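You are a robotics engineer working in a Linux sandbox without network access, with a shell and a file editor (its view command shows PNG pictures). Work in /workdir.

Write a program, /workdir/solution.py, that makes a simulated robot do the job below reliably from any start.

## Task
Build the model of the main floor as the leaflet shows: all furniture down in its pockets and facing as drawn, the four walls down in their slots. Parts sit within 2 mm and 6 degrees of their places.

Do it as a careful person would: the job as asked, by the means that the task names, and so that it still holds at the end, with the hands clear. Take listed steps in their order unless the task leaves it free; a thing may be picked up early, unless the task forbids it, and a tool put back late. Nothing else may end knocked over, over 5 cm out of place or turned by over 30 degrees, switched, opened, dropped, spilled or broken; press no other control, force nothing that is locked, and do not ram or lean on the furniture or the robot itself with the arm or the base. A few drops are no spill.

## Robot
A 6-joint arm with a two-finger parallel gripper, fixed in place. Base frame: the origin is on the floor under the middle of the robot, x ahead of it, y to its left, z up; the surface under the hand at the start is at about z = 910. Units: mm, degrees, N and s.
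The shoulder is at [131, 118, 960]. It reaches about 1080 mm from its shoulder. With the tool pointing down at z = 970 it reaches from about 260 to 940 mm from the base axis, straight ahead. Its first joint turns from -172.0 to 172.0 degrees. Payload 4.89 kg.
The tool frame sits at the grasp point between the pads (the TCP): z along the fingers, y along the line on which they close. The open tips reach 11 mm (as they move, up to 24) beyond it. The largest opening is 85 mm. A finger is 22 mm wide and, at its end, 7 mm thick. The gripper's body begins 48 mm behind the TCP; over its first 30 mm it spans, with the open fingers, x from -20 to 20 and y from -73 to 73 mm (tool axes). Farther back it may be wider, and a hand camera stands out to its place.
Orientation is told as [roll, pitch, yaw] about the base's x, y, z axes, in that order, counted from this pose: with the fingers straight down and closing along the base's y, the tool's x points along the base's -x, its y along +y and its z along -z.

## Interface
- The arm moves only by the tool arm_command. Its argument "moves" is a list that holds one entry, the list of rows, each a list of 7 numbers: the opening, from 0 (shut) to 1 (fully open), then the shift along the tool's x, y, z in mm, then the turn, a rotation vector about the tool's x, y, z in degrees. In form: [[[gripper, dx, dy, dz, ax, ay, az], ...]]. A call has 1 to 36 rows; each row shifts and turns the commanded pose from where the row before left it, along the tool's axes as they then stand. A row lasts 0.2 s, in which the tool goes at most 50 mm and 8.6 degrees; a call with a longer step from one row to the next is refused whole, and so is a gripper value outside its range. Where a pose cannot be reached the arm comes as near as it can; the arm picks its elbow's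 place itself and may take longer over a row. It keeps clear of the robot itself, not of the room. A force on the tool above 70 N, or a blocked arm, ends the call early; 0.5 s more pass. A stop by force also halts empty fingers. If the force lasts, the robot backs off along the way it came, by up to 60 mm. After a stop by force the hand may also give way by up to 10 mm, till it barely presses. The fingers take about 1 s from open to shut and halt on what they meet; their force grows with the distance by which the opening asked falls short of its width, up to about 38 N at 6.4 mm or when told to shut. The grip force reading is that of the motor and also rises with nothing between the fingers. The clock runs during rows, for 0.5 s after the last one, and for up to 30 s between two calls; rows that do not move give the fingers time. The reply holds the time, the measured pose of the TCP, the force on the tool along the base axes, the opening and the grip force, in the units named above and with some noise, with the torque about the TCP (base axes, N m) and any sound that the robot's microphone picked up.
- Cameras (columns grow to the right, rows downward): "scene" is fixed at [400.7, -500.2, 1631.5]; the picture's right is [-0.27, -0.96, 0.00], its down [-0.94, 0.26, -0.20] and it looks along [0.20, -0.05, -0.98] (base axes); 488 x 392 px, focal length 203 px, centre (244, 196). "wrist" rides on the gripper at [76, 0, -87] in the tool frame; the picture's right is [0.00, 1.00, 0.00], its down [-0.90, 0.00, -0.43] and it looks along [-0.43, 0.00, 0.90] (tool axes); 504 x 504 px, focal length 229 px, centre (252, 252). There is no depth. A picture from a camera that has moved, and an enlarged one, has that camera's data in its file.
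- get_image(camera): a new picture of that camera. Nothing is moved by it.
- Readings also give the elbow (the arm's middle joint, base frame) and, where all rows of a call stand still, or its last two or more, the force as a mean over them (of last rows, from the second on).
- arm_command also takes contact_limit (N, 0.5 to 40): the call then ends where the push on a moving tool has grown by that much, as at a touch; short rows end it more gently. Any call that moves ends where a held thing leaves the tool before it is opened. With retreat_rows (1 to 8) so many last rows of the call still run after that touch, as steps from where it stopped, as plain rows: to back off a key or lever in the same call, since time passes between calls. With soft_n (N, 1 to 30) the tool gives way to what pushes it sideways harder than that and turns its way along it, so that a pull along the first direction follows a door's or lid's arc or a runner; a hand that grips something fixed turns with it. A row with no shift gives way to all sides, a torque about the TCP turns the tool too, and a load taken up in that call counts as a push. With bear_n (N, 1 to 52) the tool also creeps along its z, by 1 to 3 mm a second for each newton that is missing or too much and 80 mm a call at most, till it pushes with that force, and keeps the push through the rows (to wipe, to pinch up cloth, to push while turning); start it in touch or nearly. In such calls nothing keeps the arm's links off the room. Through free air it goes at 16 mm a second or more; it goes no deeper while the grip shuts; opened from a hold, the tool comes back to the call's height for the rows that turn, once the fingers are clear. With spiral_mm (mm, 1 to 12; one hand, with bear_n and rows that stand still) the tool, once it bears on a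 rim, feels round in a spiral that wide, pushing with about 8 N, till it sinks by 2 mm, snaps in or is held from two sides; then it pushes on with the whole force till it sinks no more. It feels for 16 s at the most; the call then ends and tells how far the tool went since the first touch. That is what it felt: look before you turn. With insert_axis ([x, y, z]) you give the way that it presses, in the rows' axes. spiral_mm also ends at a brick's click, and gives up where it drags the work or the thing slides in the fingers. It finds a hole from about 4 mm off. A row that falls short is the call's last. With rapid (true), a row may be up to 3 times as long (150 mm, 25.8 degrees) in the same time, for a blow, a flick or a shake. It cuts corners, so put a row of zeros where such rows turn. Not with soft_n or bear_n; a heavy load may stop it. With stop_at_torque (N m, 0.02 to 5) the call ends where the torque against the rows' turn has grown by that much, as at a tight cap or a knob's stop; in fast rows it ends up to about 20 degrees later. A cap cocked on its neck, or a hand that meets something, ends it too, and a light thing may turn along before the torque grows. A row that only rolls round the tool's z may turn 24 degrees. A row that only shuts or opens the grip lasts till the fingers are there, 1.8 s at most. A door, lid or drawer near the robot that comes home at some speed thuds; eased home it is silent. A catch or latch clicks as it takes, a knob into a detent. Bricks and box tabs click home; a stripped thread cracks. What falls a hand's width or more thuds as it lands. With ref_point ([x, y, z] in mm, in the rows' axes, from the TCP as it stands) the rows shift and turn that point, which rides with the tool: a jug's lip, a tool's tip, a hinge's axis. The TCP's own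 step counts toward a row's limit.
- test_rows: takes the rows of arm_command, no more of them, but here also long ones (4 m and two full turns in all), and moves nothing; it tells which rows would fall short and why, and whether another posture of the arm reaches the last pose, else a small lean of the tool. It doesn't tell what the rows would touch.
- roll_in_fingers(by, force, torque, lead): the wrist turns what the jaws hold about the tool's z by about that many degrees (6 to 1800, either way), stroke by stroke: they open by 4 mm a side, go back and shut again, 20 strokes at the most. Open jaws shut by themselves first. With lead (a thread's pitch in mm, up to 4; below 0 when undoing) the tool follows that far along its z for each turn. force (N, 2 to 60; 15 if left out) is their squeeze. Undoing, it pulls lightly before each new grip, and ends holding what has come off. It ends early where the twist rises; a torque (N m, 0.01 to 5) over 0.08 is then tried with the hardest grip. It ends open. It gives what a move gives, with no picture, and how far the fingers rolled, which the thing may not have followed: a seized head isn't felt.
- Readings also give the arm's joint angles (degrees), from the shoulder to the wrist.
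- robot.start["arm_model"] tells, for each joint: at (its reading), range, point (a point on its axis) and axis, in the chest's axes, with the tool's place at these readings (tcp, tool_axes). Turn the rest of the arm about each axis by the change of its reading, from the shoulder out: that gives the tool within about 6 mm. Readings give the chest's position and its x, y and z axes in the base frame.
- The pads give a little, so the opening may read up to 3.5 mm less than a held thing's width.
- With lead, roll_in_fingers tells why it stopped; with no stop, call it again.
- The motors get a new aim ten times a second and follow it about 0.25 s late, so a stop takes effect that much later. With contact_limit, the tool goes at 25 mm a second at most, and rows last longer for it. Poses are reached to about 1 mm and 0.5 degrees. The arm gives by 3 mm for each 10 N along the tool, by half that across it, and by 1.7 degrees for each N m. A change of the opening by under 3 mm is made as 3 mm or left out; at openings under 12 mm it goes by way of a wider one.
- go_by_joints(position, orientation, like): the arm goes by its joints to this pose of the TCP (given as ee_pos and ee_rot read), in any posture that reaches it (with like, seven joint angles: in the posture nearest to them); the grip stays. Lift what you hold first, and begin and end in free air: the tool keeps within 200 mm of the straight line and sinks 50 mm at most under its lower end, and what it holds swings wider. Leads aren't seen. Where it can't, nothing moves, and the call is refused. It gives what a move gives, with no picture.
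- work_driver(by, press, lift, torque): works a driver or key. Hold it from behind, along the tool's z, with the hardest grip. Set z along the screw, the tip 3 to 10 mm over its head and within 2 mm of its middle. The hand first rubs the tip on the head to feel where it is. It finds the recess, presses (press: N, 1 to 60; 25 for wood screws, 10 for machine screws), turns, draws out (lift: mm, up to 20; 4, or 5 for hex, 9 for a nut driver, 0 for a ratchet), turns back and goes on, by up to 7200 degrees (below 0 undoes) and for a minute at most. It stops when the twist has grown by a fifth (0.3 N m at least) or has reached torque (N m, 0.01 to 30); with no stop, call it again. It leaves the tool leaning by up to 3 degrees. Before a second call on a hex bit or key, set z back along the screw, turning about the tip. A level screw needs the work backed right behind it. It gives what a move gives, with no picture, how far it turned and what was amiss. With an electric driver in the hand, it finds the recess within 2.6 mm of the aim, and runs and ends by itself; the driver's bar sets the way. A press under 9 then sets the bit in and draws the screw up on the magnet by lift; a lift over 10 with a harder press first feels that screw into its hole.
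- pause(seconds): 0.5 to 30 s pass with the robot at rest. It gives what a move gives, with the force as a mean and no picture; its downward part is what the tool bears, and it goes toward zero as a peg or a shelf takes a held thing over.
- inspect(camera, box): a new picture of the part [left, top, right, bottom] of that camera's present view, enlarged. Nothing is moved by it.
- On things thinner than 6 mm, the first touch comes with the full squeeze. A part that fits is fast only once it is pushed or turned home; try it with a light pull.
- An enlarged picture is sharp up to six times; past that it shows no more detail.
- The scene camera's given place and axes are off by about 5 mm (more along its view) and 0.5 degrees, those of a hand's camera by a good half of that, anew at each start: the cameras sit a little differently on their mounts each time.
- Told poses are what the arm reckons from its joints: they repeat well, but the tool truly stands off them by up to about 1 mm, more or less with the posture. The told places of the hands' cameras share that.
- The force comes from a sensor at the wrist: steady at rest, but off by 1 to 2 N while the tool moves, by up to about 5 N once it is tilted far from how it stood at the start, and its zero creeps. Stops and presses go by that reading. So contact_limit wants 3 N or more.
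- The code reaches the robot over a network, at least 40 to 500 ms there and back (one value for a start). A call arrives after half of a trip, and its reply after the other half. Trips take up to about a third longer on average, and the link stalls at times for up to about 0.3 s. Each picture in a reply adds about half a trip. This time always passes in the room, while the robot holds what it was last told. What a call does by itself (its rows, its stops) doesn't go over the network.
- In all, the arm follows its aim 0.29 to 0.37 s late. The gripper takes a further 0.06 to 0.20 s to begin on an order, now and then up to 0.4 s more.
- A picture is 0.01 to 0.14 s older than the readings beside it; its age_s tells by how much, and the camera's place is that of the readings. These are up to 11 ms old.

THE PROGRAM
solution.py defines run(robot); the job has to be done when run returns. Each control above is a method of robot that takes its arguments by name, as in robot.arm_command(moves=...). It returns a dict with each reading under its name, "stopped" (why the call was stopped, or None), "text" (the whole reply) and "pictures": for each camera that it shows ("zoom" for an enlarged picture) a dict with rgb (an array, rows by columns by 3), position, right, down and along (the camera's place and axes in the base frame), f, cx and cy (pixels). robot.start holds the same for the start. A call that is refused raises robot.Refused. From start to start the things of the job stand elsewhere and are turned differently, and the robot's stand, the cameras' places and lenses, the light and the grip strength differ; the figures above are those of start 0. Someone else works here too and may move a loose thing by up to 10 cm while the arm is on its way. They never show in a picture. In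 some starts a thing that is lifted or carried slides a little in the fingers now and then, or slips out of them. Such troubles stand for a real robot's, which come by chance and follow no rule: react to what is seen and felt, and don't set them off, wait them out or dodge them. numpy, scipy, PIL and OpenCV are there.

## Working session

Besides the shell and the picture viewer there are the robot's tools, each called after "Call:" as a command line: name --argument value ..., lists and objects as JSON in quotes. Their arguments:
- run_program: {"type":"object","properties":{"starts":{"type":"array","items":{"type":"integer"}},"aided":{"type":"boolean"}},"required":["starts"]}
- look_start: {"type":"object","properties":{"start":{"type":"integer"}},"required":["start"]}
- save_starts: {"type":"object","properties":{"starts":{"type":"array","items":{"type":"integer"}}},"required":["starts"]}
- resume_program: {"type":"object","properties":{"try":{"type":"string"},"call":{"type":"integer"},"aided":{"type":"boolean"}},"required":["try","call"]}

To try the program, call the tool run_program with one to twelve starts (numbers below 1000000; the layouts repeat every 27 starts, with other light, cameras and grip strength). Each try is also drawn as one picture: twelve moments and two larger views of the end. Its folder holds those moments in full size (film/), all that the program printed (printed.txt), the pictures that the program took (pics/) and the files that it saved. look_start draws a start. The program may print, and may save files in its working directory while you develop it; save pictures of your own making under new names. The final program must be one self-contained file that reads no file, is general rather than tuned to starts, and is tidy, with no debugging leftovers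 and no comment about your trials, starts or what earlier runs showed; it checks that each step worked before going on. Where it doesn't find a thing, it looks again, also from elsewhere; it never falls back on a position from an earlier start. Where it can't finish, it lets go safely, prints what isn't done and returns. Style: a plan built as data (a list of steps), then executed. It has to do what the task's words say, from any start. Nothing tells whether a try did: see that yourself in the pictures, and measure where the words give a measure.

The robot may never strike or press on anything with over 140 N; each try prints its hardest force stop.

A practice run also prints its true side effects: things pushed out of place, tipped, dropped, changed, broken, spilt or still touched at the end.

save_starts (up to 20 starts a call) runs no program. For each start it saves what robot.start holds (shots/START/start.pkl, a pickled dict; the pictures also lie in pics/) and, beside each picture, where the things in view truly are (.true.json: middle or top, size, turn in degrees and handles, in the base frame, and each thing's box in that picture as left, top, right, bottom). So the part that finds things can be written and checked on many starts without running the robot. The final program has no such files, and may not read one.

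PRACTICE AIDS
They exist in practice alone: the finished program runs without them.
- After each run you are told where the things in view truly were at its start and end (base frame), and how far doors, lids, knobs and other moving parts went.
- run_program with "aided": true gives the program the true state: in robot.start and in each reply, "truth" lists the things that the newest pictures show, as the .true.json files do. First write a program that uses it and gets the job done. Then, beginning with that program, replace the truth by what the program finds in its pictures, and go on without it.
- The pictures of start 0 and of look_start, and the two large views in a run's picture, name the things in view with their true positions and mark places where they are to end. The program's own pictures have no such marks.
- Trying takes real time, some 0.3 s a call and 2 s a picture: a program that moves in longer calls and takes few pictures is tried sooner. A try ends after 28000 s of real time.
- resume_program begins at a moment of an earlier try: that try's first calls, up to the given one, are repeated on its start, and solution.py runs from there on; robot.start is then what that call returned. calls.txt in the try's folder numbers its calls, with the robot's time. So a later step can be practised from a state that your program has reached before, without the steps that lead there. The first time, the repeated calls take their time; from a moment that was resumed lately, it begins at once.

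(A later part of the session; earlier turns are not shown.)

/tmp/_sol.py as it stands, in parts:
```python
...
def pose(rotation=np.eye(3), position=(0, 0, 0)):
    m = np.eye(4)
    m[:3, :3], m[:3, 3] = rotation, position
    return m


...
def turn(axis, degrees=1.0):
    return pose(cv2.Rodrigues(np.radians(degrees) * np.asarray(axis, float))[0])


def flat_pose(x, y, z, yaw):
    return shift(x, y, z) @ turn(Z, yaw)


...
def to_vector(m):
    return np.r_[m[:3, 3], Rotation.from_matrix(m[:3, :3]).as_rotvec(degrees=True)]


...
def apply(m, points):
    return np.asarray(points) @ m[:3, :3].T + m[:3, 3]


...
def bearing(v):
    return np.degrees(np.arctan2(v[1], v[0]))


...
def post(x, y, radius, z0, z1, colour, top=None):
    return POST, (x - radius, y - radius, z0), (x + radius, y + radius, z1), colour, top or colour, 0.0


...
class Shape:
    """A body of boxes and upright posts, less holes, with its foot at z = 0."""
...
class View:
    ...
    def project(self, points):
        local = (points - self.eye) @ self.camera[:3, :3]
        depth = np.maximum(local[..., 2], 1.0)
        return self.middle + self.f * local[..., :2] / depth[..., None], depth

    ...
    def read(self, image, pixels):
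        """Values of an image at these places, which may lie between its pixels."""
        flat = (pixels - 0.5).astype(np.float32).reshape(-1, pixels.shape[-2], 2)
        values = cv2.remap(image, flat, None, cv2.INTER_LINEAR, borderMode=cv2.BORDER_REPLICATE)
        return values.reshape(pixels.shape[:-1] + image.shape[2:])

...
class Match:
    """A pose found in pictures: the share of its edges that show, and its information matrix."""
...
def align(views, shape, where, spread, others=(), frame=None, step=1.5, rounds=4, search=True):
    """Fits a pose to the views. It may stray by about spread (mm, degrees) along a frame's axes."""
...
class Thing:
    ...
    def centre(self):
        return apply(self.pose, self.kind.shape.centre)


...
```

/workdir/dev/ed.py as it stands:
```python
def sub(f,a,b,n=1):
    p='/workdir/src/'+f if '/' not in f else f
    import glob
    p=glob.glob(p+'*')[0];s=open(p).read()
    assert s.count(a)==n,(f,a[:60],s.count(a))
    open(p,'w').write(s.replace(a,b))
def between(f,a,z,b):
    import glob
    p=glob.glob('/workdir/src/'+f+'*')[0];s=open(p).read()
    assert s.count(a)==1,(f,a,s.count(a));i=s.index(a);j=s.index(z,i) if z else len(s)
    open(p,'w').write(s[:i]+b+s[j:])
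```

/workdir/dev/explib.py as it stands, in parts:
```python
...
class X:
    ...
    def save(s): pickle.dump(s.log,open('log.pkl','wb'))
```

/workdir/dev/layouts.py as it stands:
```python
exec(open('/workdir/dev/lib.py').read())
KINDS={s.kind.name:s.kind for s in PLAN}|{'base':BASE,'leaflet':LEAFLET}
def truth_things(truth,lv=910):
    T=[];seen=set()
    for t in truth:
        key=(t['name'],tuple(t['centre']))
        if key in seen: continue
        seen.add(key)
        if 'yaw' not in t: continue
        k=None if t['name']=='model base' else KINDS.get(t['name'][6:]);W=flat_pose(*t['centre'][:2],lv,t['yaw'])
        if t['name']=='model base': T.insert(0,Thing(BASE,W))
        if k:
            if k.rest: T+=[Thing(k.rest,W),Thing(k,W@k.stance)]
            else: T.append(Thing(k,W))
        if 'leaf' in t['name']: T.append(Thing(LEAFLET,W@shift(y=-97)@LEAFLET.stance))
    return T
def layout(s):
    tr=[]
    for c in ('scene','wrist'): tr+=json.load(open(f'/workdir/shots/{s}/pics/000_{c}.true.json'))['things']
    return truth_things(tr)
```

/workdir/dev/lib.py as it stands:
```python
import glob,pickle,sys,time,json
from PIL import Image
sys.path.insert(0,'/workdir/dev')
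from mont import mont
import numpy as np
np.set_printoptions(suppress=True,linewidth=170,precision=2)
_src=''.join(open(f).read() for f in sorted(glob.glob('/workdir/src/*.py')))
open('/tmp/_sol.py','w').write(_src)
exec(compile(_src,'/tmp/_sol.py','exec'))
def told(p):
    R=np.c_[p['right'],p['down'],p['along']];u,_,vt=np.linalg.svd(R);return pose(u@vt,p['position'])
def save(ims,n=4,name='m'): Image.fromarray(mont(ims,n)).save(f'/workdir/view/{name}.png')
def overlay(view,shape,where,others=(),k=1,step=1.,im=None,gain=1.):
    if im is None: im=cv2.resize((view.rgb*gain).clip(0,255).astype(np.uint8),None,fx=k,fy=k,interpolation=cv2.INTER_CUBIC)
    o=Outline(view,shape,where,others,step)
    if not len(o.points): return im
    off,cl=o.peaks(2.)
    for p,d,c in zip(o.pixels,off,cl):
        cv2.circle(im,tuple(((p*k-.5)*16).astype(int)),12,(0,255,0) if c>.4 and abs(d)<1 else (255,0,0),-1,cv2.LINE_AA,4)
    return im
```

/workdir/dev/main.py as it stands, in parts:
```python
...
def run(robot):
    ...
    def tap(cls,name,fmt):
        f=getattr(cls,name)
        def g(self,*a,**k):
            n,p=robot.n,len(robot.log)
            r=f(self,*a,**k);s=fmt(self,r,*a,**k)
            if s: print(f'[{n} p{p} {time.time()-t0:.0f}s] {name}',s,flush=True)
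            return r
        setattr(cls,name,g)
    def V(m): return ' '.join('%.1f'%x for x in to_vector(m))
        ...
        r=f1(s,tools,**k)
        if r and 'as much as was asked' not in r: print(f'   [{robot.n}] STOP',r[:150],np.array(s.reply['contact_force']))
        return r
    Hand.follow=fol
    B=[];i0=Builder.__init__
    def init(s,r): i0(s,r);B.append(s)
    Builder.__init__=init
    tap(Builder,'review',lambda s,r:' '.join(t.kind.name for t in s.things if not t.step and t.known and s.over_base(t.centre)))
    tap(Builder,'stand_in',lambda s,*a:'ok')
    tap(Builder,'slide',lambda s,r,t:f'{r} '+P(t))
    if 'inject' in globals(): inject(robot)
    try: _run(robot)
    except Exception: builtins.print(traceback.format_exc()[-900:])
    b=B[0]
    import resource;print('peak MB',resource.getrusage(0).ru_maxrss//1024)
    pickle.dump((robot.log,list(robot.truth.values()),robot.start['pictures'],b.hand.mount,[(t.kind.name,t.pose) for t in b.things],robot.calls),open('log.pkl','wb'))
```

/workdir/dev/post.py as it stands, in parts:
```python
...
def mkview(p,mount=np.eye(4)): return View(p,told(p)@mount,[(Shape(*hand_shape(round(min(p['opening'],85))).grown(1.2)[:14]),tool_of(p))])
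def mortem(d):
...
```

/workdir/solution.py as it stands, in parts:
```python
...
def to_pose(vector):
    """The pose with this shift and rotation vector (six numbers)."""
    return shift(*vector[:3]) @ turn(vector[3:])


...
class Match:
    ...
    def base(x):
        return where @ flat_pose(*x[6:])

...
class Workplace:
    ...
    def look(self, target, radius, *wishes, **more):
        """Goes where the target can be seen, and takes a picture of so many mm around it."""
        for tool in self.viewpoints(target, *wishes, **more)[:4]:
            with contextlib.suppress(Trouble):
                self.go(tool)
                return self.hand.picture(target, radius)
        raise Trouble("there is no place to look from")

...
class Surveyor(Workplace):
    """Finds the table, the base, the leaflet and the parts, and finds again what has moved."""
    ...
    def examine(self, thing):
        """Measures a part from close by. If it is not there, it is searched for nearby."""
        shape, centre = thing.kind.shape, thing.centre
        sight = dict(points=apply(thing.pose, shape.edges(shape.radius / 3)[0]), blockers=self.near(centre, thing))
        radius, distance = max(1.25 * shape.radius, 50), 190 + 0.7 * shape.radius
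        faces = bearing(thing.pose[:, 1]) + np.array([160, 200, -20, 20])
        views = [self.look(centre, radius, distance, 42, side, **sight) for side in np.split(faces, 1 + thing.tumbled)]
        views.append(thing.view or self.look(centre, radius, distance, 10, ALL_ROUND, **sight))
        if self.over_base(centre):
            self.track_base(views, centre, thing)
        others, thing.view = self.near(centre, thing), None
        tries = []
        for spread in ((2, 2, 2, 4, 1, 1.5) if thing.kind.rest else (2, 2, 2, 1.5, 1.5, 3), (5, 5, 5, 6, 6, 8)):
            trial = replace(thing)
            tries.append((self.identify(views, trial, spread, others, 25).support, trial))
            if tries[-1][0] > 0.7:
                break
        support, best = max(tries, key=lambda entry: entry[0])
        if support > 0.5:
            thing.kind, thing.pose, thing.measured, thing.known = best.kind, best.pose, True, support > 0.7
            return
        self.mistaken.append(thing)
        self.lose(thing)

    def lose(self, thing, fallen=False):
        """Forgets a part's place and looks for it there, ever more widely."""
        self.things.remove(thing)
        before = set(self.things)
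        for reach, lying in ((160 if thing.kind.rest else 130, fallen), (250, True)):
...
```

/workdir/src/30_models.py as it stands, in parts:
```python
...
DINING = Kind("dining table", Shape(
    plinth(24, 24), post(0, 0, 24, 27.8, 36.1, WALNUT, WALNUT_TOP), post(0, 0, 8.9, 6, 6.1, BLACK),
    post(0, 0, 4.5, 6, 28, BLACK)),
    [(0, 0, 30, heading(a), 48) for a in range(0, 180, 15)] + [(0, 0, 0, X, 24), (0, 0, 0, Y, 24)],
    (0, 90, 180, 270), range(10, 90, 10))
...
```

View /workdir/view/m.png

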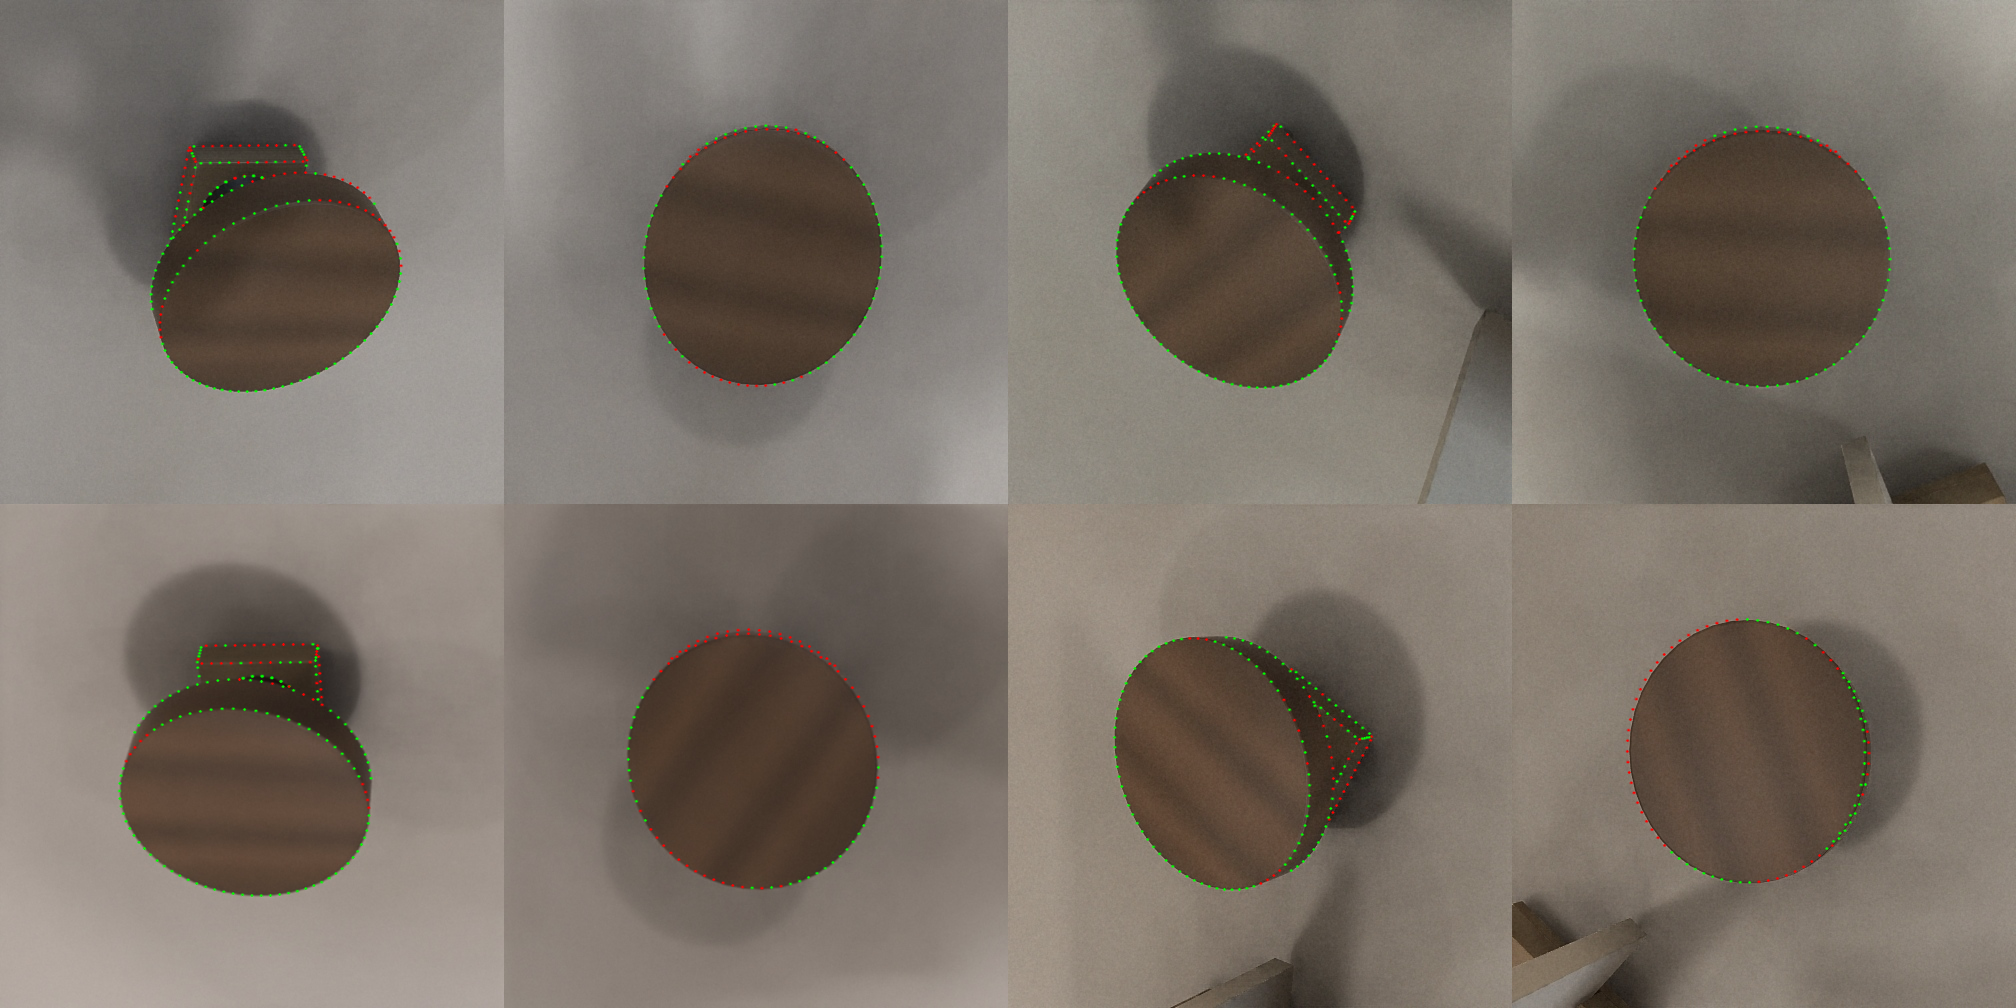

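```bash
cd /workdir && cat > /tmp/g4.py <<'E'
exec(open('/workdir/dev/post.py').read());exec(open('/workdir/dev/layouts.py').read().split('\n',1)[1])
ims=[]
for d,p in (('027_start61',64),('028_start73',80),('030_start1',64),('030_start19',73)):
    log,start,mount,T=mortem(d);t=[t for t in layout(int(d.split('start')[1])%27) if t.kind is DINING][0]
    views=[mkview(q,mount) for q in log[p:p+2]]
    W=t.pose.copy();W[2,3]=T[0].pose[2,3]
    m=align(views,DINING.shape,W,(2,2,2,.3,.3,.01),[],W,1.2)
    m=align(views[:1],DINING.shape,m.pose,(1,1,1,.3,.3,.01),[],W,1.2)
    v=views[0];c=v.project(apply(m.pose,np.array([0,0,3.])))[0];x,y=(c*2.5).astype(int)
    ims.append(overlay(v,DINING.shape,m.pose,step=2,k=2.5,gain=2.5)[y-250:y+250,x-250:x+250])
    print(d,[(a,round(q.support,2),round(q.count),round(to_vector(inv(W)@q.pose)[5],1)) for a in (-6,-3,0,3,6) for q in [align(views[:1],DINING.shape,m.pose@turn(Z,a),(1,1,1,.3,.3,3),[],W,1.2)]])
save(ims,4)
E
OMP_NUM_THREADS=1 python3 /tmp/g4.py | sed 's/np.float64//g'
```

```text
027_start61 [(-6, (0.7), 261, (-0.6)), (-3, (0.7), 261, (-0.6)), (0, (0.71), 261, (-0.4)), (3, (0.71), 261, (-0.3)), (6, (0.65), 260, (3.1))]
028_start73 [(-6, (0.6), 244, (-5.7)), (-3, (0.65), 242, (0.0)), (0, (0.67), 239, (1.5)), (3, (0.64), 240, (0.7)), (6, (0.67), 238, (2.1))]
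030_start1 [(-6, (0.77), 248, (-0.2)), (-3, (0.74), 248, (-1.5)), (0, (0.77), 250, (0.1)), (3, (0.77), 249, (0.2)), (6, (0.77), 249, (0.3))]
030_start19 [(-6, (0.73), 239, (-0.3)), (-3, (0.72), 240, (0.0)), (0, (0.73), 239, (0.3)), (3, (0.72), 239, (0.5)), (6, (0.71), 240, (0.8))]
```

View /workdir/view/m.png

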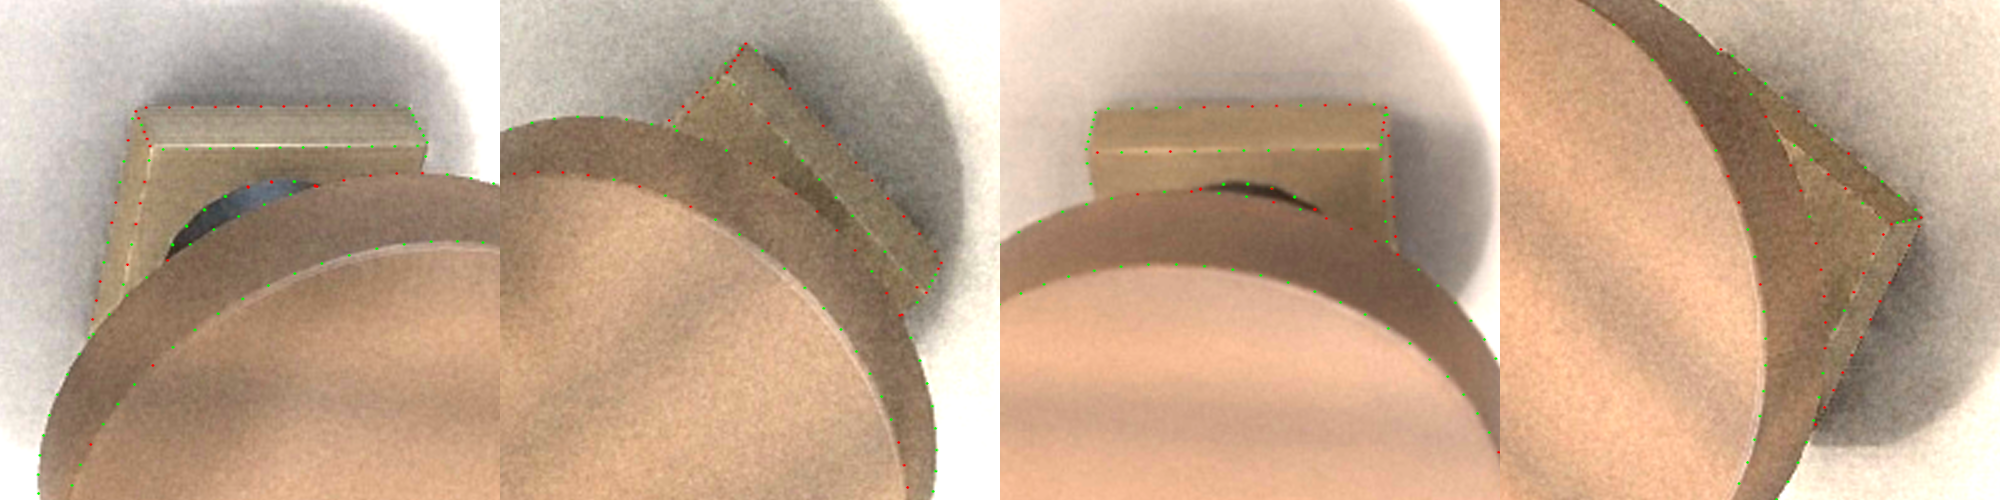

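```bash
cd /workdir && cat > /tmp/g5.py <<'E'
exec(open('/workdir/dev/post.py').read());exec(open('/workdir/dev/layouts.py').read().split('\n',1)[1])
import re
for d in sorted(p.split('/')[-2] for p in glob.glob('/workdir/runs/0[23]*/log.pkl'))[int(sys.argv[1])::2]:
    if d<'027': continue
    L=re.findall(r'p(\d+) \d+s\] examine 1 [\d.]+/\d+ dining table \[\s*(\S+)\s+(\S+)\s+(\S+)\] yaw (\S+) up',open(f'/workdir/runs/{d}/full.txt').read())
    t=[t for t in layout(int(d.split('start')[1])%27) if t.kind is DINING][0]
    L=[l for l in L if norm(t.centre[:2]-np.array(l[1:3],float))<4]
    if not L: continue
    log,start,mount,T=mortem(d);p,x,y,z,yaw=L[0];p=int(p)
    views=[mkview(q,mount) for q in log[p:p+2]];W=flat_pose(float(x),float(y),T[0].pose[2,3],float(yaw))
    err=lambda w:round(float((bearing(w[:,0])-bearing(t.pose[:,0])+45)%90-45),1)
    W=align(views,DINING.shape,W,(2,2,2,1.5,1.5,.1),[],W,1.4).pose
    a=align(views[:1],DINING.shape,W,(1,1,1,.3,.3,3),[],W,1.2)
    b=max((align(views[:1],DINING.shape,W@turn(Z,q),(1,1,1,.3,.3,3),[],W,1.2) for q in (0,-5,5)),key=Match.evidence)
    F=Shape(DINING.shape.pieces[0]);top=Shape(*DINING.shape.pieces[1:])
    c=align(views[:1],F,a.pose,(.7,.7,.3,.3,.3,3),[(top,a.pose)],W,.6)
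    print(d,err(W),'side',err(a.pose),'multi',err(b.pose),'foot',err(c.pose),round(c.support,2),flush=True)
E
export OMP_NUM_THREADS=1; (python3 /tmp/g5.py 0 > /tmp/a0 & python3 /tmp/g5.py 1 > /tmp/a1; wait); cat /tmp/a0 /tmp/a1
```

```text
027_start56 -1.0 side -0.8 multi -0.9 foot -2.4 0.45
027_start76 -0.0 side -0.4 multi -0.2 foot -0.8 0.47
028_start62 0.0 side 0.0 multi 0.2 foot 0.3 0.58
028_start65 -0.0 side -1.4 multi 1.3 foot 0.4 0.57
028_start73 5.0 side 2.1 multi 2.1 foot 1.9 0.33
029_start12 -2.0 side -1.3 multi 0.6 foot -1.6 0.57
029_start5 1.0 side 1.0 multi 1.2 foot 0.6 0.39
029_start9 1.0 side 0.7 multi 0.4 foot 1.3 0.6
030_start10 1.0 side -0.9 multi -1.1 foot -1.8 0.48
030_start19 5.0 side 1.3 multi 1.3 foot 0.4 0.47
030_start7 -0.0 side -0.4 multi -0.6 foot -0.3 0.6
027_start61 -3.0 side -0.7 multi -0.7 foot -2.1 0.43
027_start75 -1.0 side -0.2 multi -0.2 foot -0.0 0.54
028_start56 -0.0 side -0.2 multi -0.2 foot -0.1 0.61
028_start64 0.0 side -0.7 multi -0.7 foot -1.7 0.49
028_start68 0.0 side 0.0 multi 0.0 foot -0.4 0.56
029_start0 2.0 side 0.4 multi 0.2 foot 0.5 0.53
029_start3 1.0 side -0.2 multi -0.2 foot 0.8 0.58
029_start6 0.0 side 0.1 multi -0.1 foot 0.0 0.44
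030_start1 -3.0 side -2.0 multi -0.2 foot 0.5 0.51
030_start14 -0.0 side -0.4 multi -0.1 foot -0.6 0.56
030_start3 2.0 side 1.0 multi 0.7 foot 0.7 0.61
```

```bash
cd /workdir && python3 - <<'E'
exec(open('dev/ed.py').read())
sub('81_',"""        faces = bearing(thing.pose[:, 1]) + np.array([160, 200, -20, 20])
        views = [self.look(centre, radius, distance, 42, side, **sight) for side in np.split(faces, 1 + thing.tumbled)]
""","""        sides = np.split(bearing(thing.pose[:, 1]) + np.array([160, 200, -20, 20]), 1 + thing.tumbled)
        views = [self.look(centre, radius, distance, 54 if thing.kind is DINING else 42, side, **sight)
                 for side in sides]
""")
sub('81_',"""            thing.kind, thing.pose, thing.measured, thing.known = best.kind, best.pose, True, support > 0.7
            return
        self.mistaken.append(thing)
        self.lose(thing)
""","""            thing.kind, thing.pose, thing.measured, thing.known = best.kind, best.pose, True, support > 0.7
            if thing.kind is DINING:    # only its foot tells its turn, and that shows only from the side
                turned = max((align(views[:1], shape, thing.pose @ turn(Z, angle), (1, 1, 1, 0.3, 0.3, 3), others,
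                                    thing.pose, 1.2) for angle in (0, -5, 5)), key=Match.evidence)
                thing.pose = thing.pose @ turn(Z, to_vector(inv(thing.pose) @ turned.pose)[5])
        else:
            self.mistaken.append(thing)
            self.lose(thing)
""")
sub('/workdir/dev/main.py',"""    tap(Builder,'stand_in',""","""    f7=Surveyor.move_base
    def mb(s,w):
        d=to_vector(inv(s.base.pose)@w);f7(s,w)
        if norm(d[:2])>2.5: print(f'   [{robot.n} p{len(robot.log)-1}] base jump',V(to_pose(d)))
    Surveyor.move_base=mb
    tap(Builder,'stand_in',""")
E
awk 'length>120' src/*.py; bash dev/mk.sh; cat dev/mk.sh; python3 -c "import ast;ast.parse(open('solution.py').read())"; grep -c inject solution.py; grep -n "def inject" solution.py
```

```text
cd /workdir; cat src/*.py dev/spy.py dev/main.py > solution.py; python3 -m pyflakes solution.py 2>/dev/null | head; python3 -c "import ast;ast.parse(open('solution.py').read())"
1
```

Call:
run_program --starts '[82,88,91,95,100,102]'

```text
start 82: the program ran to its end; ended at 1328 s after 498 calls; force stops 0; side effects: none; picture: runs/031_start82/film.png
truly, at the start (base frame, mm): model base middle [660.0, -84.0, 920.0], turned -91.0 degrees; model sink counter middle [491.0, 305.0, 935.0], turned 175.0 degrees; model range middle [786.0, 222.0, 935.0], turned -151.0 degrees; model fridge middle [691.0, -490.0, 947.0], turned 112.0 degrees; model island middle [815.0, 342.0, 931.0], turned 84.0 degrees; model chair middle [641.0, -467.0, 931.0], turned 71.0 degrees; model chair middle [779.0, -581.0, 931.0], turned 147.0 degrees; model chair middle [915.0, 23.0, 931.0], turned 82.0 degrees; model chair middle [909.0, 341.0, 931.0], turned 18.0 degrees; model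 sofa middle [963.0, -452.0, 929.0], turned -130.0 degrees; model coffee table middle [814.0, -352.0, 921.0], turned -54.0 degrees; model lamp table middle [503.0, -258.0, 933.0], turned 142.0 degrees; model mirror wall middle [841.0, -142.0, 977.0], turned -86.0 degrees; model cupboard wall middle [847.0, 83.0, 977.0], turned -102.0 degrees; model wide window wall middle [632.0, 232.0, 977.0], turned -7.0 degrees; model three window wall middle [615.0, -376.0, 977.0], turned -1.0 degrees
truly, at the end (base frame, mm): model base middle [660.0, -84.0, 920.0], turned -91.0 degrees; model sink counter middle [680.0, 104.0, 949.0], turned -1.0 degrees; model range middle [719.0, 56.0, 949.0], turned -91.0 degrees; model fridge middle [715.0, 2.0, 961.0], turned -91.0 degrees; model island middle [632.0, 16.0, 945.0], turned -91.0 degrees; model dining table middle [660.0, -91.0, 942.0], turned -1.0 degrees; model chair middle [661.0, -52.0, 945.0], turned -1.0 degrees; model chair middle [660.0, -132.0, 945.0], turned 180.0 degrees; model chair middle [701.0, -93.0, 945.0], turned -91.0 degrees; model chair middle [621.0, -91.0, 945.0], turned 89.0 degrees; model sofa middle [681.0, -223.0, 943.0], turned -91.0 degrees; model coffee table middle [657.0, -202.0, 935.0], turned -92.0 degrees; model lamp table middle [714.0, -146.0, 947.0], turned -91.0 degrees; model mirror wall middle [734.0, -155.0, 979.0], turned -91.0 degrees; model cupboard wall middle [737.0, 48.0, 979.0], turned -91.0 degrees; model wide window wall middle [665.0, 122.0, 979.0], turned -1.0 degrees
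[0 p0 142s] survey edge [ -0.96 239.  ] level 911.4 n=22 missing []
[223 p93 730s] plan lean 20 w20 tw0 cost 0.8+0.5+0.5 STAGE
[259 p106 837s] plan lean 10 w20 tw0 cost 0.5+0.6+0.5 STAGE
   [285] taps [7.9, 7.9, 7.4, 2.1, 2.1] True
peak MB 571

start 88: the program ran to its end; ended at 1546 s after 483 calls; force stops 0; side effects: none; picture: runs/031_start88/film.png
truly, at the start (base frame, mm): model base middle [689.0, -59.0, 920.0], turned -88.0 degrees; model sink counter middle [753.0, 390.0, 935.0], turned -94.0 degrees; model range middle [620.0, 408.0, 935.0], turned 39.0 degrees; model fridge middle [478.0, -176.0, 947.0], turned -97.0 degrees; model island middle [815.0, 301.0, 931.0], turned -80.0 degrees; model dining table middle [533.0, 351.0, 928.0], turned -11.0 degrees; model chair middle [449.0, -296.0, 931.0], turned 148.0 degrees; model chair middle [976.0, -204.0, 931.0], turned 178.0 degrees; model chair middle [533.0, -16.0, 931.0], turned 8.0 degrees; model chair middle [480.0, 231.0, 931.0], turned 93.0 degrees; model sofa middle [919.0, -499.0, 929.0], turned 157.0 degrees; model coffee table middle [559.0, -315.0, 921.0], turned 39.0 degrees; model mirror wall middle [849.0, -221.0, 977.0], turned -87.0 degrees; model cupboard wall middle [827.0, 5.0, 977.0], turned -92.0 degrees; model wide window wall middle [703.0, 225.0, 977.0], turned 32.0 degrees; model three window wall middle [666.0, -391.0, 977.0], turned 9.0 degrees
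truly, at the end (base frame, mm): model base middle [689.0, -59.0, 920.0], turned -88.0 degrees; model sink counter middle [702.0, 129.0, 949.0], turned 2.0 degrees; model range middle [742.0, 82.0, 949.0], turned -88.0 degrees; model fridge middle [741.0, 30.0, 961.0], turned -88.0 degrees; model island middle [657.0, 39.0, 945.0], turned -88.0 degrees; model dining table middle [691.0, -68.0, 942.0], turned -88.0 degrees; model chair middle [651.0, -69.0, 945.0], turned 92.0 degrees; model chair middle [692.0, -108.0, 945.0], turned -178.0 degrees; model chair middle [730.0, -66.0, 945.0], turned -89.0 degrees; model chair middle [689.0, -28.0, 945.0], turned 2.0 degrees; model sofa middle [716.0, -198.0, 943.0], turned -88.0 degrees; model coffee table middle [692.0, -178.0, 935.0], turned -88.0 degrees; model lamp table middle [746.0, -120.0, 947.0], turned -88.0 degrees; model mirror wall middle [766.0, -128.0, 979.0], turned -88.0 degrees; model cupboard wall middle [760.0, 75.0, 979.0], turned -88.0 degrees; model wide window wall middle [686.0, 146.0, 979.0], turned 2.0 degrees
[0 p0 168s] survey edge [ -0.46 239.  ] level 910.8 n=22 missing []
   [161] taps [5.0, 0.0, 0.0] True
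[217 p93 715s] plan lean 20 w20 tw0 cost 0.8+0.9+0.5 STAGE
   [245] taps [7.3, 7.8, 1.7, 1.7] True
   [344] taps [5.0, 0.2, 0.1] True
   [433] rim 3.3
peak MB 564

start 91: the program ran to its end; ended at 1507 s after 536 calls; force stops 0; side effects: none; picture: runs/031_start91/film.png
truly, at the start (base frame, mm): model base middle [690.0, -80.0, 920.0], turned -89.0 degrees; model sink counter middle [694.0, 387.0, 935.0], turned 119.0 degrees; model range middle [590.0, 298.0, 935.0], turned 20.0 degrees; model fridge middle [498.0, -193.0, 947.0], turned -140.0 degrees; model island middle [872.0, 295.0, 931.0], turned -91.0 degrees; model dining table middle [563.0, 186.0, 928.0], turned 91.0 degrees; model chair middle [861.0, -427.0, 931.0], turned 89.0 degrees; model chair middle [561.0, -381.0, 931.0], turned -34.0 degrees; model chair middle [806.0, 352.0, 931.0], turned -105.0 degrees; model chair middle [762.0, 278.0, 931.0], turned 96.0 degrees; model sofa middle [1003.0, -384.0, 929.0], turned -56.0 degrees; model coffee table middle [676.0, -478.0, 921.0], turned -176.0 degrees; model lamp table middle [571.0, -465.0, 933.0], turned 100.0 degrees; model mirror wall middle [859.0, -191.0, 977.0], turned -87.0 degrees; model cupboard wall middle [950.0, -35.0, 977.0], turned -108.0 degrees; model wide window wall middle [738.0, 196.0, 977.0], turned -8.0 degrees
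truly, at the end (base frame, mm): model base middle [690.0, -80.0, 920.0], turned -89.0 degrees; model sink counter middle [705.0, 108.0, 949.0], turned 1.0 degrees; model range middle [745.0, 61.0, 949.0], turned -89.0 degrees; model fridge middle [742.0, 8.0, 961.0], turned -90.0 degrees; model island middle [660.0, 20.0, 945.0], turned -89.0 degrees; model dining table middle [690.0, -88.0, 942.0], turned 91.0 degrees; model chair middle [691.0, -127.0, 945.0], turned -180.0 degrees; model chair middle [731.0, -87.0, 945.0], turned -89.0 degrees; model chair middle [651.0, -88.0, 945.0], turned 91.0 degrees; model chair middle [690.0, -48.0, 945.0], turned 1.0 degrees; model sofa middle [714.0, -219.0, 943.0], turned -89.0 degrees; model coffee table middle [690.0, -198.0, 935.0], turned 91.0 degrees; model lamp table middle [745.0, -141.0, 947.0], turned -179.0 degrees; model mirror wall middle [765.0, -150.0, 979.0], turned -89.0 degrees; model cupboard wall middle [763.0, 53.0, 979.0], turned -90.0 degrees; model wide window wall middle [690.0, 126.0, 979.0], turned 1.0 degrees
[0 p0 160s] survey edge [ -0.21 287.  ] level 909.7 n=22 missing []
[217 p91 688s] plan lean 1 w20 tw0 cost 0.4+0.7+0.7 STAGE
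[328 p134 1015s] plan lean 30 w36 tw0 cost 3.0+2.8+0.8 STAGE
   [353] taps [5.4, -0.8, -0.8] True
[507 p197 1515s] review wide window wall
   [517 p201] base jump 3.7 -0.5 0.3 0.0 0.0 -0.0
[517 p202 1543s] straighten wide window wall
   [529 p204] base jump -3.6 -0.0 0.6 0.0 0.0 0.1
peak MB 571

start 95: the program ran to its end; ended at 2498 s after 845 calls; force stops 0; side effects: none; picture: runs/031_start95/film.png
truly, at the start (base frame, mm): model base middle [363.0, -467.0, 920.0], turned 54.0 degrees; model sink counter middle [559.0, -102.0, 935.0], turned -114.0 degrees; model range middle [669.0, -233.0, 935.0], turned -174.0 degrees; model fridge middle [4.0, -872.0, 947.0], turned -122.0 degrees; model island middle [764.0, -388.0, 931.0], turned -171.0 degrees; model dining table middle [829.0, -305.0, 928.0], turned -61.0 degrees; model chair middle [94.0, -613.0, 931.0], turned -170.0 degrees; model chair middle [89.0, -704.0, 931.0], turned 116.0 degrees; model chair middle [688.0, -150.0, 931.0], turned -59.0 degrees; model chair middle [758.0, -196.0, 931.0], turned 28.0 degrees; model sofa middle [137.0, -842.0, 929.0], turned -153.0 degrees; model coffee table middle [289.0, -980.0, 921.0], turned 43.0 degrees; model lamp table middle [1.0, -588.0, 933.0], turned 55.0 degrees; model mirror wall middle [512.0, -710.0, 977.0], turned -136.0 degrees; model cupboard wall middle [633.0, -507.0, 977.0], turned -147.0 degrees; model wide window wall middle [620.0, -321.0, 977.0], turned -61.0 degrees
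truly, at the end (base frame, mm): model base middle [375.0, -481.0, 920.0], turned 52.0 degrees; model sink counter middle [244.0, -617.0, 949.0], turned 142.0 degrees; model range middle [243.0, -555.0, 949.0], turned 52.0 degrees; model fridge middle [278.0, -515.0, 961.0], turned 52.0 degrees; model island middle [335.0, -577.0, 945.0], turned 52.0 degrees; model dining table middle [379.0, -474.0, 942.0], turned -128.0 degrees; model chair middle [410.0, -498.0, 945.0], turned -128.0 degrees; model chair middle [347.0, -449.0, 945.0], turned 51.0 degrees; model chair middle [354.0, -506.0, 945.0], turned 142.0 degrees; model chair middle [404.0, -442.0, 945.0], turned -39.0 degrees; model sofa middle [443.0, -358.0, 943.0], turned 52.0 degrees; model coffee table middle [449.0, -389.0, 935.0], turned 52.0 degrees; model lamp table middle [370.0, -399.0, 947.0], turned 52.0 degrees; model mirror wall middle [360.0, -379.0, 979.0], turned 52.0 degrees; model cupboard wall middle [234.0, -538.0, 979.0], turned 52.0 degrees; model wide window wall middle [244.0, -641.0, 979.0], turned -38.0 degrees
[0 p0 178s] survey edge [-45.08 206.  ] level 910.7 n=22 missing []
island: it is not where it was
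[151 p63 491s] examine 0 0.05/675 island [ 763. -389.  932.] yaw -171 up 1.00
   [171] STOP stopped in row 36: the held thing left the tool; the commanded pose is now the measured one [0.2 0.3 0.3]
island: the arm did not get there: stopped in row 36: the held thing left the tool; the commanded pose is now the measured one
   [224] taps [4.7, 4.1, 4.3, 4.2, 5.1, 4.4, -1.0] True
[265 p108 830s] search missing ['chair']
[271 p111 865s] search missing ['chair']
[257 p104 865s] examine 0 0.35/211 chair off -0.1 0.5 0.8 -0.2 -0.3 0.3
[292 p118 969s] feel_in stopped in row 3: it sank and bears agai
   [286] taps [21.8, 21.5, 21.3, 21.0, 21.3, 21.1, 5.5] False
[303 p120 1015s] feel_in timeout
   [297] taps [8.3, 7.6, 7.9, 8.4, 7.9, 8.1, 5.7] False
   [308 p121] base jump -0.5 -4.3 0.1 0.0 0.0 -0.5
[314 p122 1075s] feel_in timeout
   [308] taps [8.3, 8.4, 7.2, 9.1, 7.4, 7.8, 5.9] False
chair: it did not go in
[344 p131 1170s] feel_in stopped in row 3: it sank and bears agai
   [338] taps [22.0, 21.7, 21.4, 21.4, 21.4, 21.4, 7.3] False
[355 p133 1215s] feel_in timeout
   [349] taps [8.2, 8.5, 8.0, 8.2, 7.9, 8.1, 6.5] False
   [360 p134] base jump -1.2 -5.2 -0.5 0.0 0.0 -0.8
[366 p135 1254s] feel_in timeout
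   [360] taps [8.4, 8.0, 8.1, 8.0, 7.9, 8.1, 6.6] False
chair: it did not go in
[396 p144 1328s] feel_in stopped in row 3: it sank and bears agai
   [390] taps [12.0, 12.0, 12.0, 12.0, 12.0, 12.0, 6.2] False
[407 p146 1373s] feel_in timeout
   [401] taps [6.9, 6.7, 6.9, 7.1, 7.0, 6.9, 7.0] False
   [412 p147] base jump -0.9 -2.6 0.1 0.0 0.0 -0.5
[418 p148 1404s] feel_in stopped in row 3: it sank and bears agai
   [412] taps [6.5, 6.2, 6.5, 6.2, 6.5, 6.5, 0.8] True
   [447] taps [7.0, 7.2, 6.9, 6.9, 5.3, 0.3, 0.2] True
[518 p187 1651s] plan lean 20 w20 tw0 cost 8.3+3.5+0.7 STAGE
[607 p221 1842s] plan lean 40 w36 tw0 cost 3.4+1.1+0.9 STAGE
[678 p246 2016s] straighten mirror wall
[690 p249 2039s] straighten mirror wall
[733 p262 2151s] straighten cupboard wall
[804 p285 2336s] straighten three window wall
[816 p288 2359s] review cupboard wall
[826 p293 2389s] straighten cupboard wall
peak MB 576

start 100: the program ran to its end; ended at 1478 s after 503 calls; force stops 0; side effects: none; picture: runs/031_start100/film.png
truly, at the start (base frame, mm): model base middle [626.0, -124.0, 920.0], turned -83.0 degrees; model sink counter middle [758.0, 324.0, 935.0], turned 145.0 degrees; model range middle [513.0, 330.0, 935.0], turned 155.0 degrees; model fridge middle [776.0, -482.0, 947.0], turned -90.0 degrees; model island middle [389.0, 120.0, 931.0], turned -26.0 degrees; model dining table middle [732.0, 202.0, 928.0], turned -93.0 degrees; model chair middle [657.0, -557.0, 931.0], turned -160.0 degrees; model chair middle [868.0, -535.0, 931.0], turned 78.0 degrees; model chair middle [501.0, 200.0, 931.0], turned -90.0 degrees; model chair middle [867.0, -81.0, 931.0], turned 143.0 degrees; model sofa middle [891.0, -254.0, 929.0], turned 85.0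 degrees; model coffee table middle [551.0, -629.0, 921.0], turned -159.0 degrees; model lamp table middle [520.0, -435.0, 933.0], turned 153.0 degrees; model mirror wall middle [790.0, -223.0, 977.0], turned -88.0 degrees; model cupboard wall middle [835.0, 21.0, 977.0], turned -104.0 degrees; model wide window wall middle [622.0, 162.0, 977.0], turned 19.0 degrees
truly, at the end (base frame, mm): model base middle [626.0, -124.0, 920.0], turned -83.0 degrees; model dining table middle [627.0, -132.0, 942.0], turned -173.0 degrees; model chair middle [633.0, -171.0, 945.0], turned -173.0 degrees; model chair middle [588.0, -137.0, 945.0], turned 97.0 degrees; model chair middle [667.0, -127.0, 945.0], turned -83.0 degrees; model sofa middle [666.0, -259.0, 943.0], turned -83.0 degrees; model coffee table middle [640.0, -242.0, 935.0], turned 97.0 degrees; model lamp table middle [688.0, -179.0, 947.0], turned -172.0 degrees; model mirror wall middle [709.0, -184.0, 979.0], turned -83.0 degrees; model three window wall middle [655.0, -328.0, 979.0], turned 7.0 degrees; wall rest middle [663.0, -413.0, 920.0], turned -3.0 degrees; wall rest middle [790.0, -223.0, 920.0], turned -89.0 degrees
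[0 p0 170s] survey edge [ -0.4 191. ] level 910.3 n=22 missing []
[179 p75 582s] plan lean 10 w20 tw0 cost 0.5+0.6+0.7 STAGE
[420 p166 1373s] straighten cupboard wall
   [477] rim 2.5
[491 p189 1557s] review three window wall
peak MB 580

start 102: the program ran to its end; ended at 1440 s after 487 calls; force stops 0; side effects: none; picture: runs/031_start102/film.png
truly, at the start (base frame, mm): model base middle [743.0, -161.0, 920.0], turned -88.0 degrees; model sink counter middle [623.0, 301.0, 935.0], turned -58.0 degrees; model range middle [594.0, 167.0, 935.0], turned 36.0 degrees; model fridge middle [591.0, -293.0, 947.0], turned 133.0 degrees; model island middle [841.0, 219.0, 931.0], turned 173.0 degrees; model dining table middle [589.0, -47.0, 928.0], turned -124.0 degrees; model chair middle [570.0, -188.0, 931.0], turned -131.0 degrees; model chair middle [593.0, -498.0, 931.0], turned 23.0 degrees; model chair middle [916.0, 60.0, 931.0], turned 116.0 degrees; model chair middle [595.0, 88.0, 931.0], turned 143.0 degrees; model sofa middle [889.0, -607.0, 929.0], turned 141.0 degrees; model coffee table middle [572.0, -601.0, 921.0], turned 33.0 degrees; model mirror wall middle [908.0, -315.0, 977.0], turned -95.0 degrees; model cupboard wall middle [909.0, -48.0, 977.0], turned -74.0 degrees; model wide window wall middle [809.0, 144.0, 977.0], turned -5.0 degrees; model three window wall middle [729.0, -481.0, 977.0], turned -4.0 degrees
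truly, at the end (base frame, mm): model base middle [743.0, -161.0, 920.0], turned -88.0 degrees; model sink counter middle [753.0, 28.0, 949.0], turned 2.0 degrees; model range middle [794.0, -19.0, 949.0], turned -87.0 degrees; model fridge middle [793.0, -72.0, 961.0], turned -88.0 degrees; model island middle [710.0, -63.0, 945.0], turned -88.0 degrees; model dining table middle [744.0, -169.0, 942.0], turned -88.0 degrees; model chair middle [784.0, -167.0, 945.0], turned -88.0 degrees; model chair middle [746.0, -208.0, 945.0], turned -177.0 degrees; model chair middle [742.0, -129.0, 945.0], turned 2.0 degrees; model chair middle [704.0, -171.0, 945.0], turned 92.0 degrees; model sofa middle [771.0, -299.0, 943.0], turned -88.0 degrees; model coffee table middle [746.0, -279.0, 935.0], turned 92.0 degrees; model lamp table middle [800.0, -221.0, 947.0], turned 2.0 degrees; model mirror wall middle [820.0, -229.0, 979.0], turned -88.0 degrees; model cupboard wall middle [812.0, -26.0, 979.0], turned -88.0 degrees; model wide window wall middle [737.0, 45.0, 979.0], turned 2.0 degrees
[0 p0 177s] survey edge [ -0.25 287.  ] level 911.9 n=22 missing []
[259 p107 950s] feel_in stopped in row 3: it sank and bears agai
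   [253] taps [7.1, 7.7, 7.1, 6.8, 7.6, 6.9, 1.7] True
[297 p123 1042s] plan lean 30 w36 tw0 cost 1.0+2.8+1.6 STAGE
   [436] rim 3.0
peak MB 568
```

```bash
cd /workdir && grep -n "" runs/031_start95/full.txt | sed -n 14,100p | cut -c1-150
```

```text
14:   [120] taps ok [3.9, 2.2] True
15:[125 p52 400s] examine 1 0.83/598 sink counter off 2.7 -0.3 3.4 -0.0 -3.5 -0.2
16:[127 p53 401s] plan lean 4 w24 tw0 cost 0.0+0.6+0.6 
17:   [138] taps ok [1.6, 1.6] True
18:[143 p59 458s] examine 1 0.84/469 sink counter off -0.4 -0.0 0.3 0.1 -0.2 0.2
19:[145 p60 465s] examine 1 0.71/476 island [ 763. -389.  932.] yaw -171 up 1.00
20:[149 p62 469s] plan lean 0 w72 tw0 cost 0.0+1.0+0.8 
21:island: it is not where it was
22:[161 p68 491s] search missing []
23:[151 p63 491s] examine 0 0.05/675 island [ 763. -389.  932.] yaw -171 up 1.00
24:[161 p68 498s] examine 1 0.81/506 island [ 726. -317.  932.] yaw -168 up 1.00
25:[165 p70 500s] plan lean 0 w72 tw0 cost 0.0+1.0+0.8 
26:   [171] STOP stopped in row 36: the held thing left the tool; the commanded pose is now the measured one [0.2 0.3 0.3]
27:island: the arm did not get there: stopped in row 36: the held thing left the tool; the commanded pose is now the measured one
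28:[179 p74 550s] search missing []
29:[179 p74 564s] examine 1 0.72/514 island [ 371. -405.  952.] yaw 89 up 1.00
30:[183 p76 568s] plan lean 0 w72 tw0 cost 0.0+0.8+0.8 
31:   [194] taps ok [0.2, 0.2] True
32:[199 p82 604s] examine 1 0.73/509 island off 0.4 -0.5 -0.5 -0.2 -0.1 -0.1
33:[207 p86 632s] examine 1 0.72/340 dining table [ 829. -304.  929.] yaw -62 up 1.00
34:[211 p88 636s] plan lean 0 w48 tw0 cost 0.0+0.5+0.5 
35:   [218 p89] in hand -0.0 -0.2 5.0 0.1 -0.7 -0.0
36:   [224] taps [4.7, 4.1, 4.3, 4.2, 5.1, 4.4, -1.0] True
37:[234 p95 719s] examine 1 0.59/282 dining table off -0.4 0.3 -0.1 0.4 0.7 1.3
38:[236 p96 729s] examine 1 0.65/456 chair [  93. -612.  931.] yaw -170 up 1.00
39:[240 p98 730s] plan lean 0 w20 tw0 cost 0.0+0.9+0.7 
40:   [251 p101] in hand -1.0 -0.3 3.8 0.1 -3.0 0.1
41:   [252] taps ok [0.7, 0.7] True
42:[265 p108 830s] search missing ['chair']
43:[271 p111 865s] search missing ['chair']
44:[257 p104 865s] examine 0 0.35/211 chair off -0.1 0.5 0.8 -0.2 -0.3 0.3
45:[271 p111 880s] examine 1 0.80/472 chair [  88. -703.  931.] yaw 116 up 1.00
46:[275 p113 880s] plan lean 10 w20 tw0 cost 0.1+0.8+0.9 
47:[292 p118 969s] feel_in stopped in row 3: it sank and bears agai
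48:   [286] taps [21.8, 21.5, 21.3, 21.0, 21.3, 21.1, 5.5] False
49:[303 p120 1015s] feel_in timeout
50:   [297] taps [8.3, 7.6, 7.9, 8.4, 7.9, 8.1, 5.7] False
51:   [308 p121] base jump -0.5 -4.3 0.1 0.0 0.0 -0.5
52:[314 p122 1075s] feel_in timeout
53:   [308] taps [8.3, 8.4, 7.2, 9.1, 7.4, 7.8, 5.9] False
54:chair: it did not go in
55:[325 p125 1107s] examine 1 0.73/457 chair [ 499. -135.  932.] yaw 40 up 1.00
56:[327 p126 1108s] plan lean 0 w20 tw0 cost 0.0+0.5+0.7 
57:[344 p131 1170s] feel_in stopped in row 3: it sank and bears agai
58:   [338] taps [22.0, 21.7, 21.4, 21.4, 21.4, 21.4, 7.3] False
59:[355 p133 1215s] feel_in timeout
60:   [349] taps [8.2, 8.5, 8.0, 8.2, 7.9, 8.1, 6.5] False
61:   [360 p134] base jump -1.2 -5.2 -0.5 0.0 0.0 -0.8
62:[366 p135 1254s] feel_in timeout
63:   [360] taps [8.4, 8.0, 8.1, 8.0, 7.9, 8.1, 6.6] False
64:chair: it did not go in
65:[377 p138 1274s] examine 1 0.54/480 chair [ 481. -128.  934.] yaw 40 up 1.00
66:[379 p139 1274s] plan lean 1 w20 tw0 cost 0.0+0.5+0.7 
67:[396 p144 1328s] feel_in stopped in row 3: it sank and bears agai
68:   [390] taps [12.0, 12.0, 12.0, 12.0, 12.0, 12.0, 6.2] False
69:[407 p146 1373s] feel_in timeout
70:   [401] taps [6.9, 6.7, 6.9, 7.1, 7.0, 6.9, 7.0] False
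71:   [412 p147] base jump -0.9 -2.6 0.1 0.0 0.0 -0.5
72:[418 p148 1404s] feel_in stopped in row 3: it sank and bears agai
73:   [412] taps [6.5, 6.2, 6.5, 6.2, 6.5, 6.5, 0.8] True
74:[422 p149 1412s] examine 1 0.64/344 chair off 0.2 0.6 1.3 -1.2 -0.4 -0.1
75:[430 p153 1435s] examine 1 0.65/414 chair [ 688. -150.  932.] yaw -59 up 1.00
76:[435 p155 1437s] plan lean 1 w20 tw0 cost 0.0+0.8+0.9 
77:   [447] taps [7.0, 7.2, 6.9, 6.9, 5.3, 0.3, 0.2] True
78:[457 p161 1523s] examine 1 0.78/392 chair off -0.6 -0.6 -0.2 -0.2 -0.2 0.2
79:[459 p162 1528s] examine 1 0.70/467 chair [ 757. -197.  933.] yaw 28 up 1.00
80:[463 p164 1529s] plan lean 1 w20 tw0 cost 0.0+0.6+0.8 
81:   [474] taps ok [0.4, 0.3] True
82:[479 p170 1574s] examine 1 0.83/329 chair off -0.2 0.3 0.5 -0.4 -0.0 -0.4
83:[514 p185 1637s] search missing []
84:[514 p185 1649s] examine 1 0.62/570 chair [ 321. -487.  941.] yaw -88 up -0.00
85:[518 p187 1651s] plan lean 20 w20 tw0 cost 8.3+3.5+0.7 STAGE
86:   [526 p188] in hand 3.7 0.1 -1.4 0.2 0.9 -0.2
87:[531 p190 1684s] examine 1 0.61/481 chair [ 481. -129.  933.] yaw 0 up 1.00
88:[533 p191 1685s] plan lean 1 w20 tw0 cost 0.0+0.6+1.0 
89:   [544] taps ok [1.6, 1.6] True
90:[549 p197 1718s] examine 1 0.73/375 chair off -0.7 -1.0 -0.8 -0.2 -0.1 0.3
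91:[557 p201 1739s] examine 1 0.74/306 lamp table [  -0. -588.  934.] yaw -35 up 1.00
92:[561 p203 1741s] plan lean 10 w18 tw0 cost 0.5+0.6+1.1 
93:   [572] taps ok [-0.3, -0.3] True
94:[577 p209 1767s] examine 1 0.76/272 lamp table off 0.1 0.1 0.1 0.2 0.2 0.3
95:[579 p210 1773s] examine 1 0.76/633 sofa [ 136. -842.  929.] yaw -153 up 1.00
96:[583 p212 1777s] plan lean 0 w36 tw0 cost 0.0+1.2+1.2 
97:   [592 p213] in hand -0.3 0.3 3.6 -0.1 1.5 0.1
98:   [596] taps ok [-0.7, -0.8] True
99:[601 p218 1833s] examine 1 0.78/365 sofa off 0.4 0.3 -0.5 0.6 0.0 0.1
100:[603 p219 1839s] examine 1 0.70/691 coffee table [ 288. -980.  921.] yaw 42 up 1.00
```

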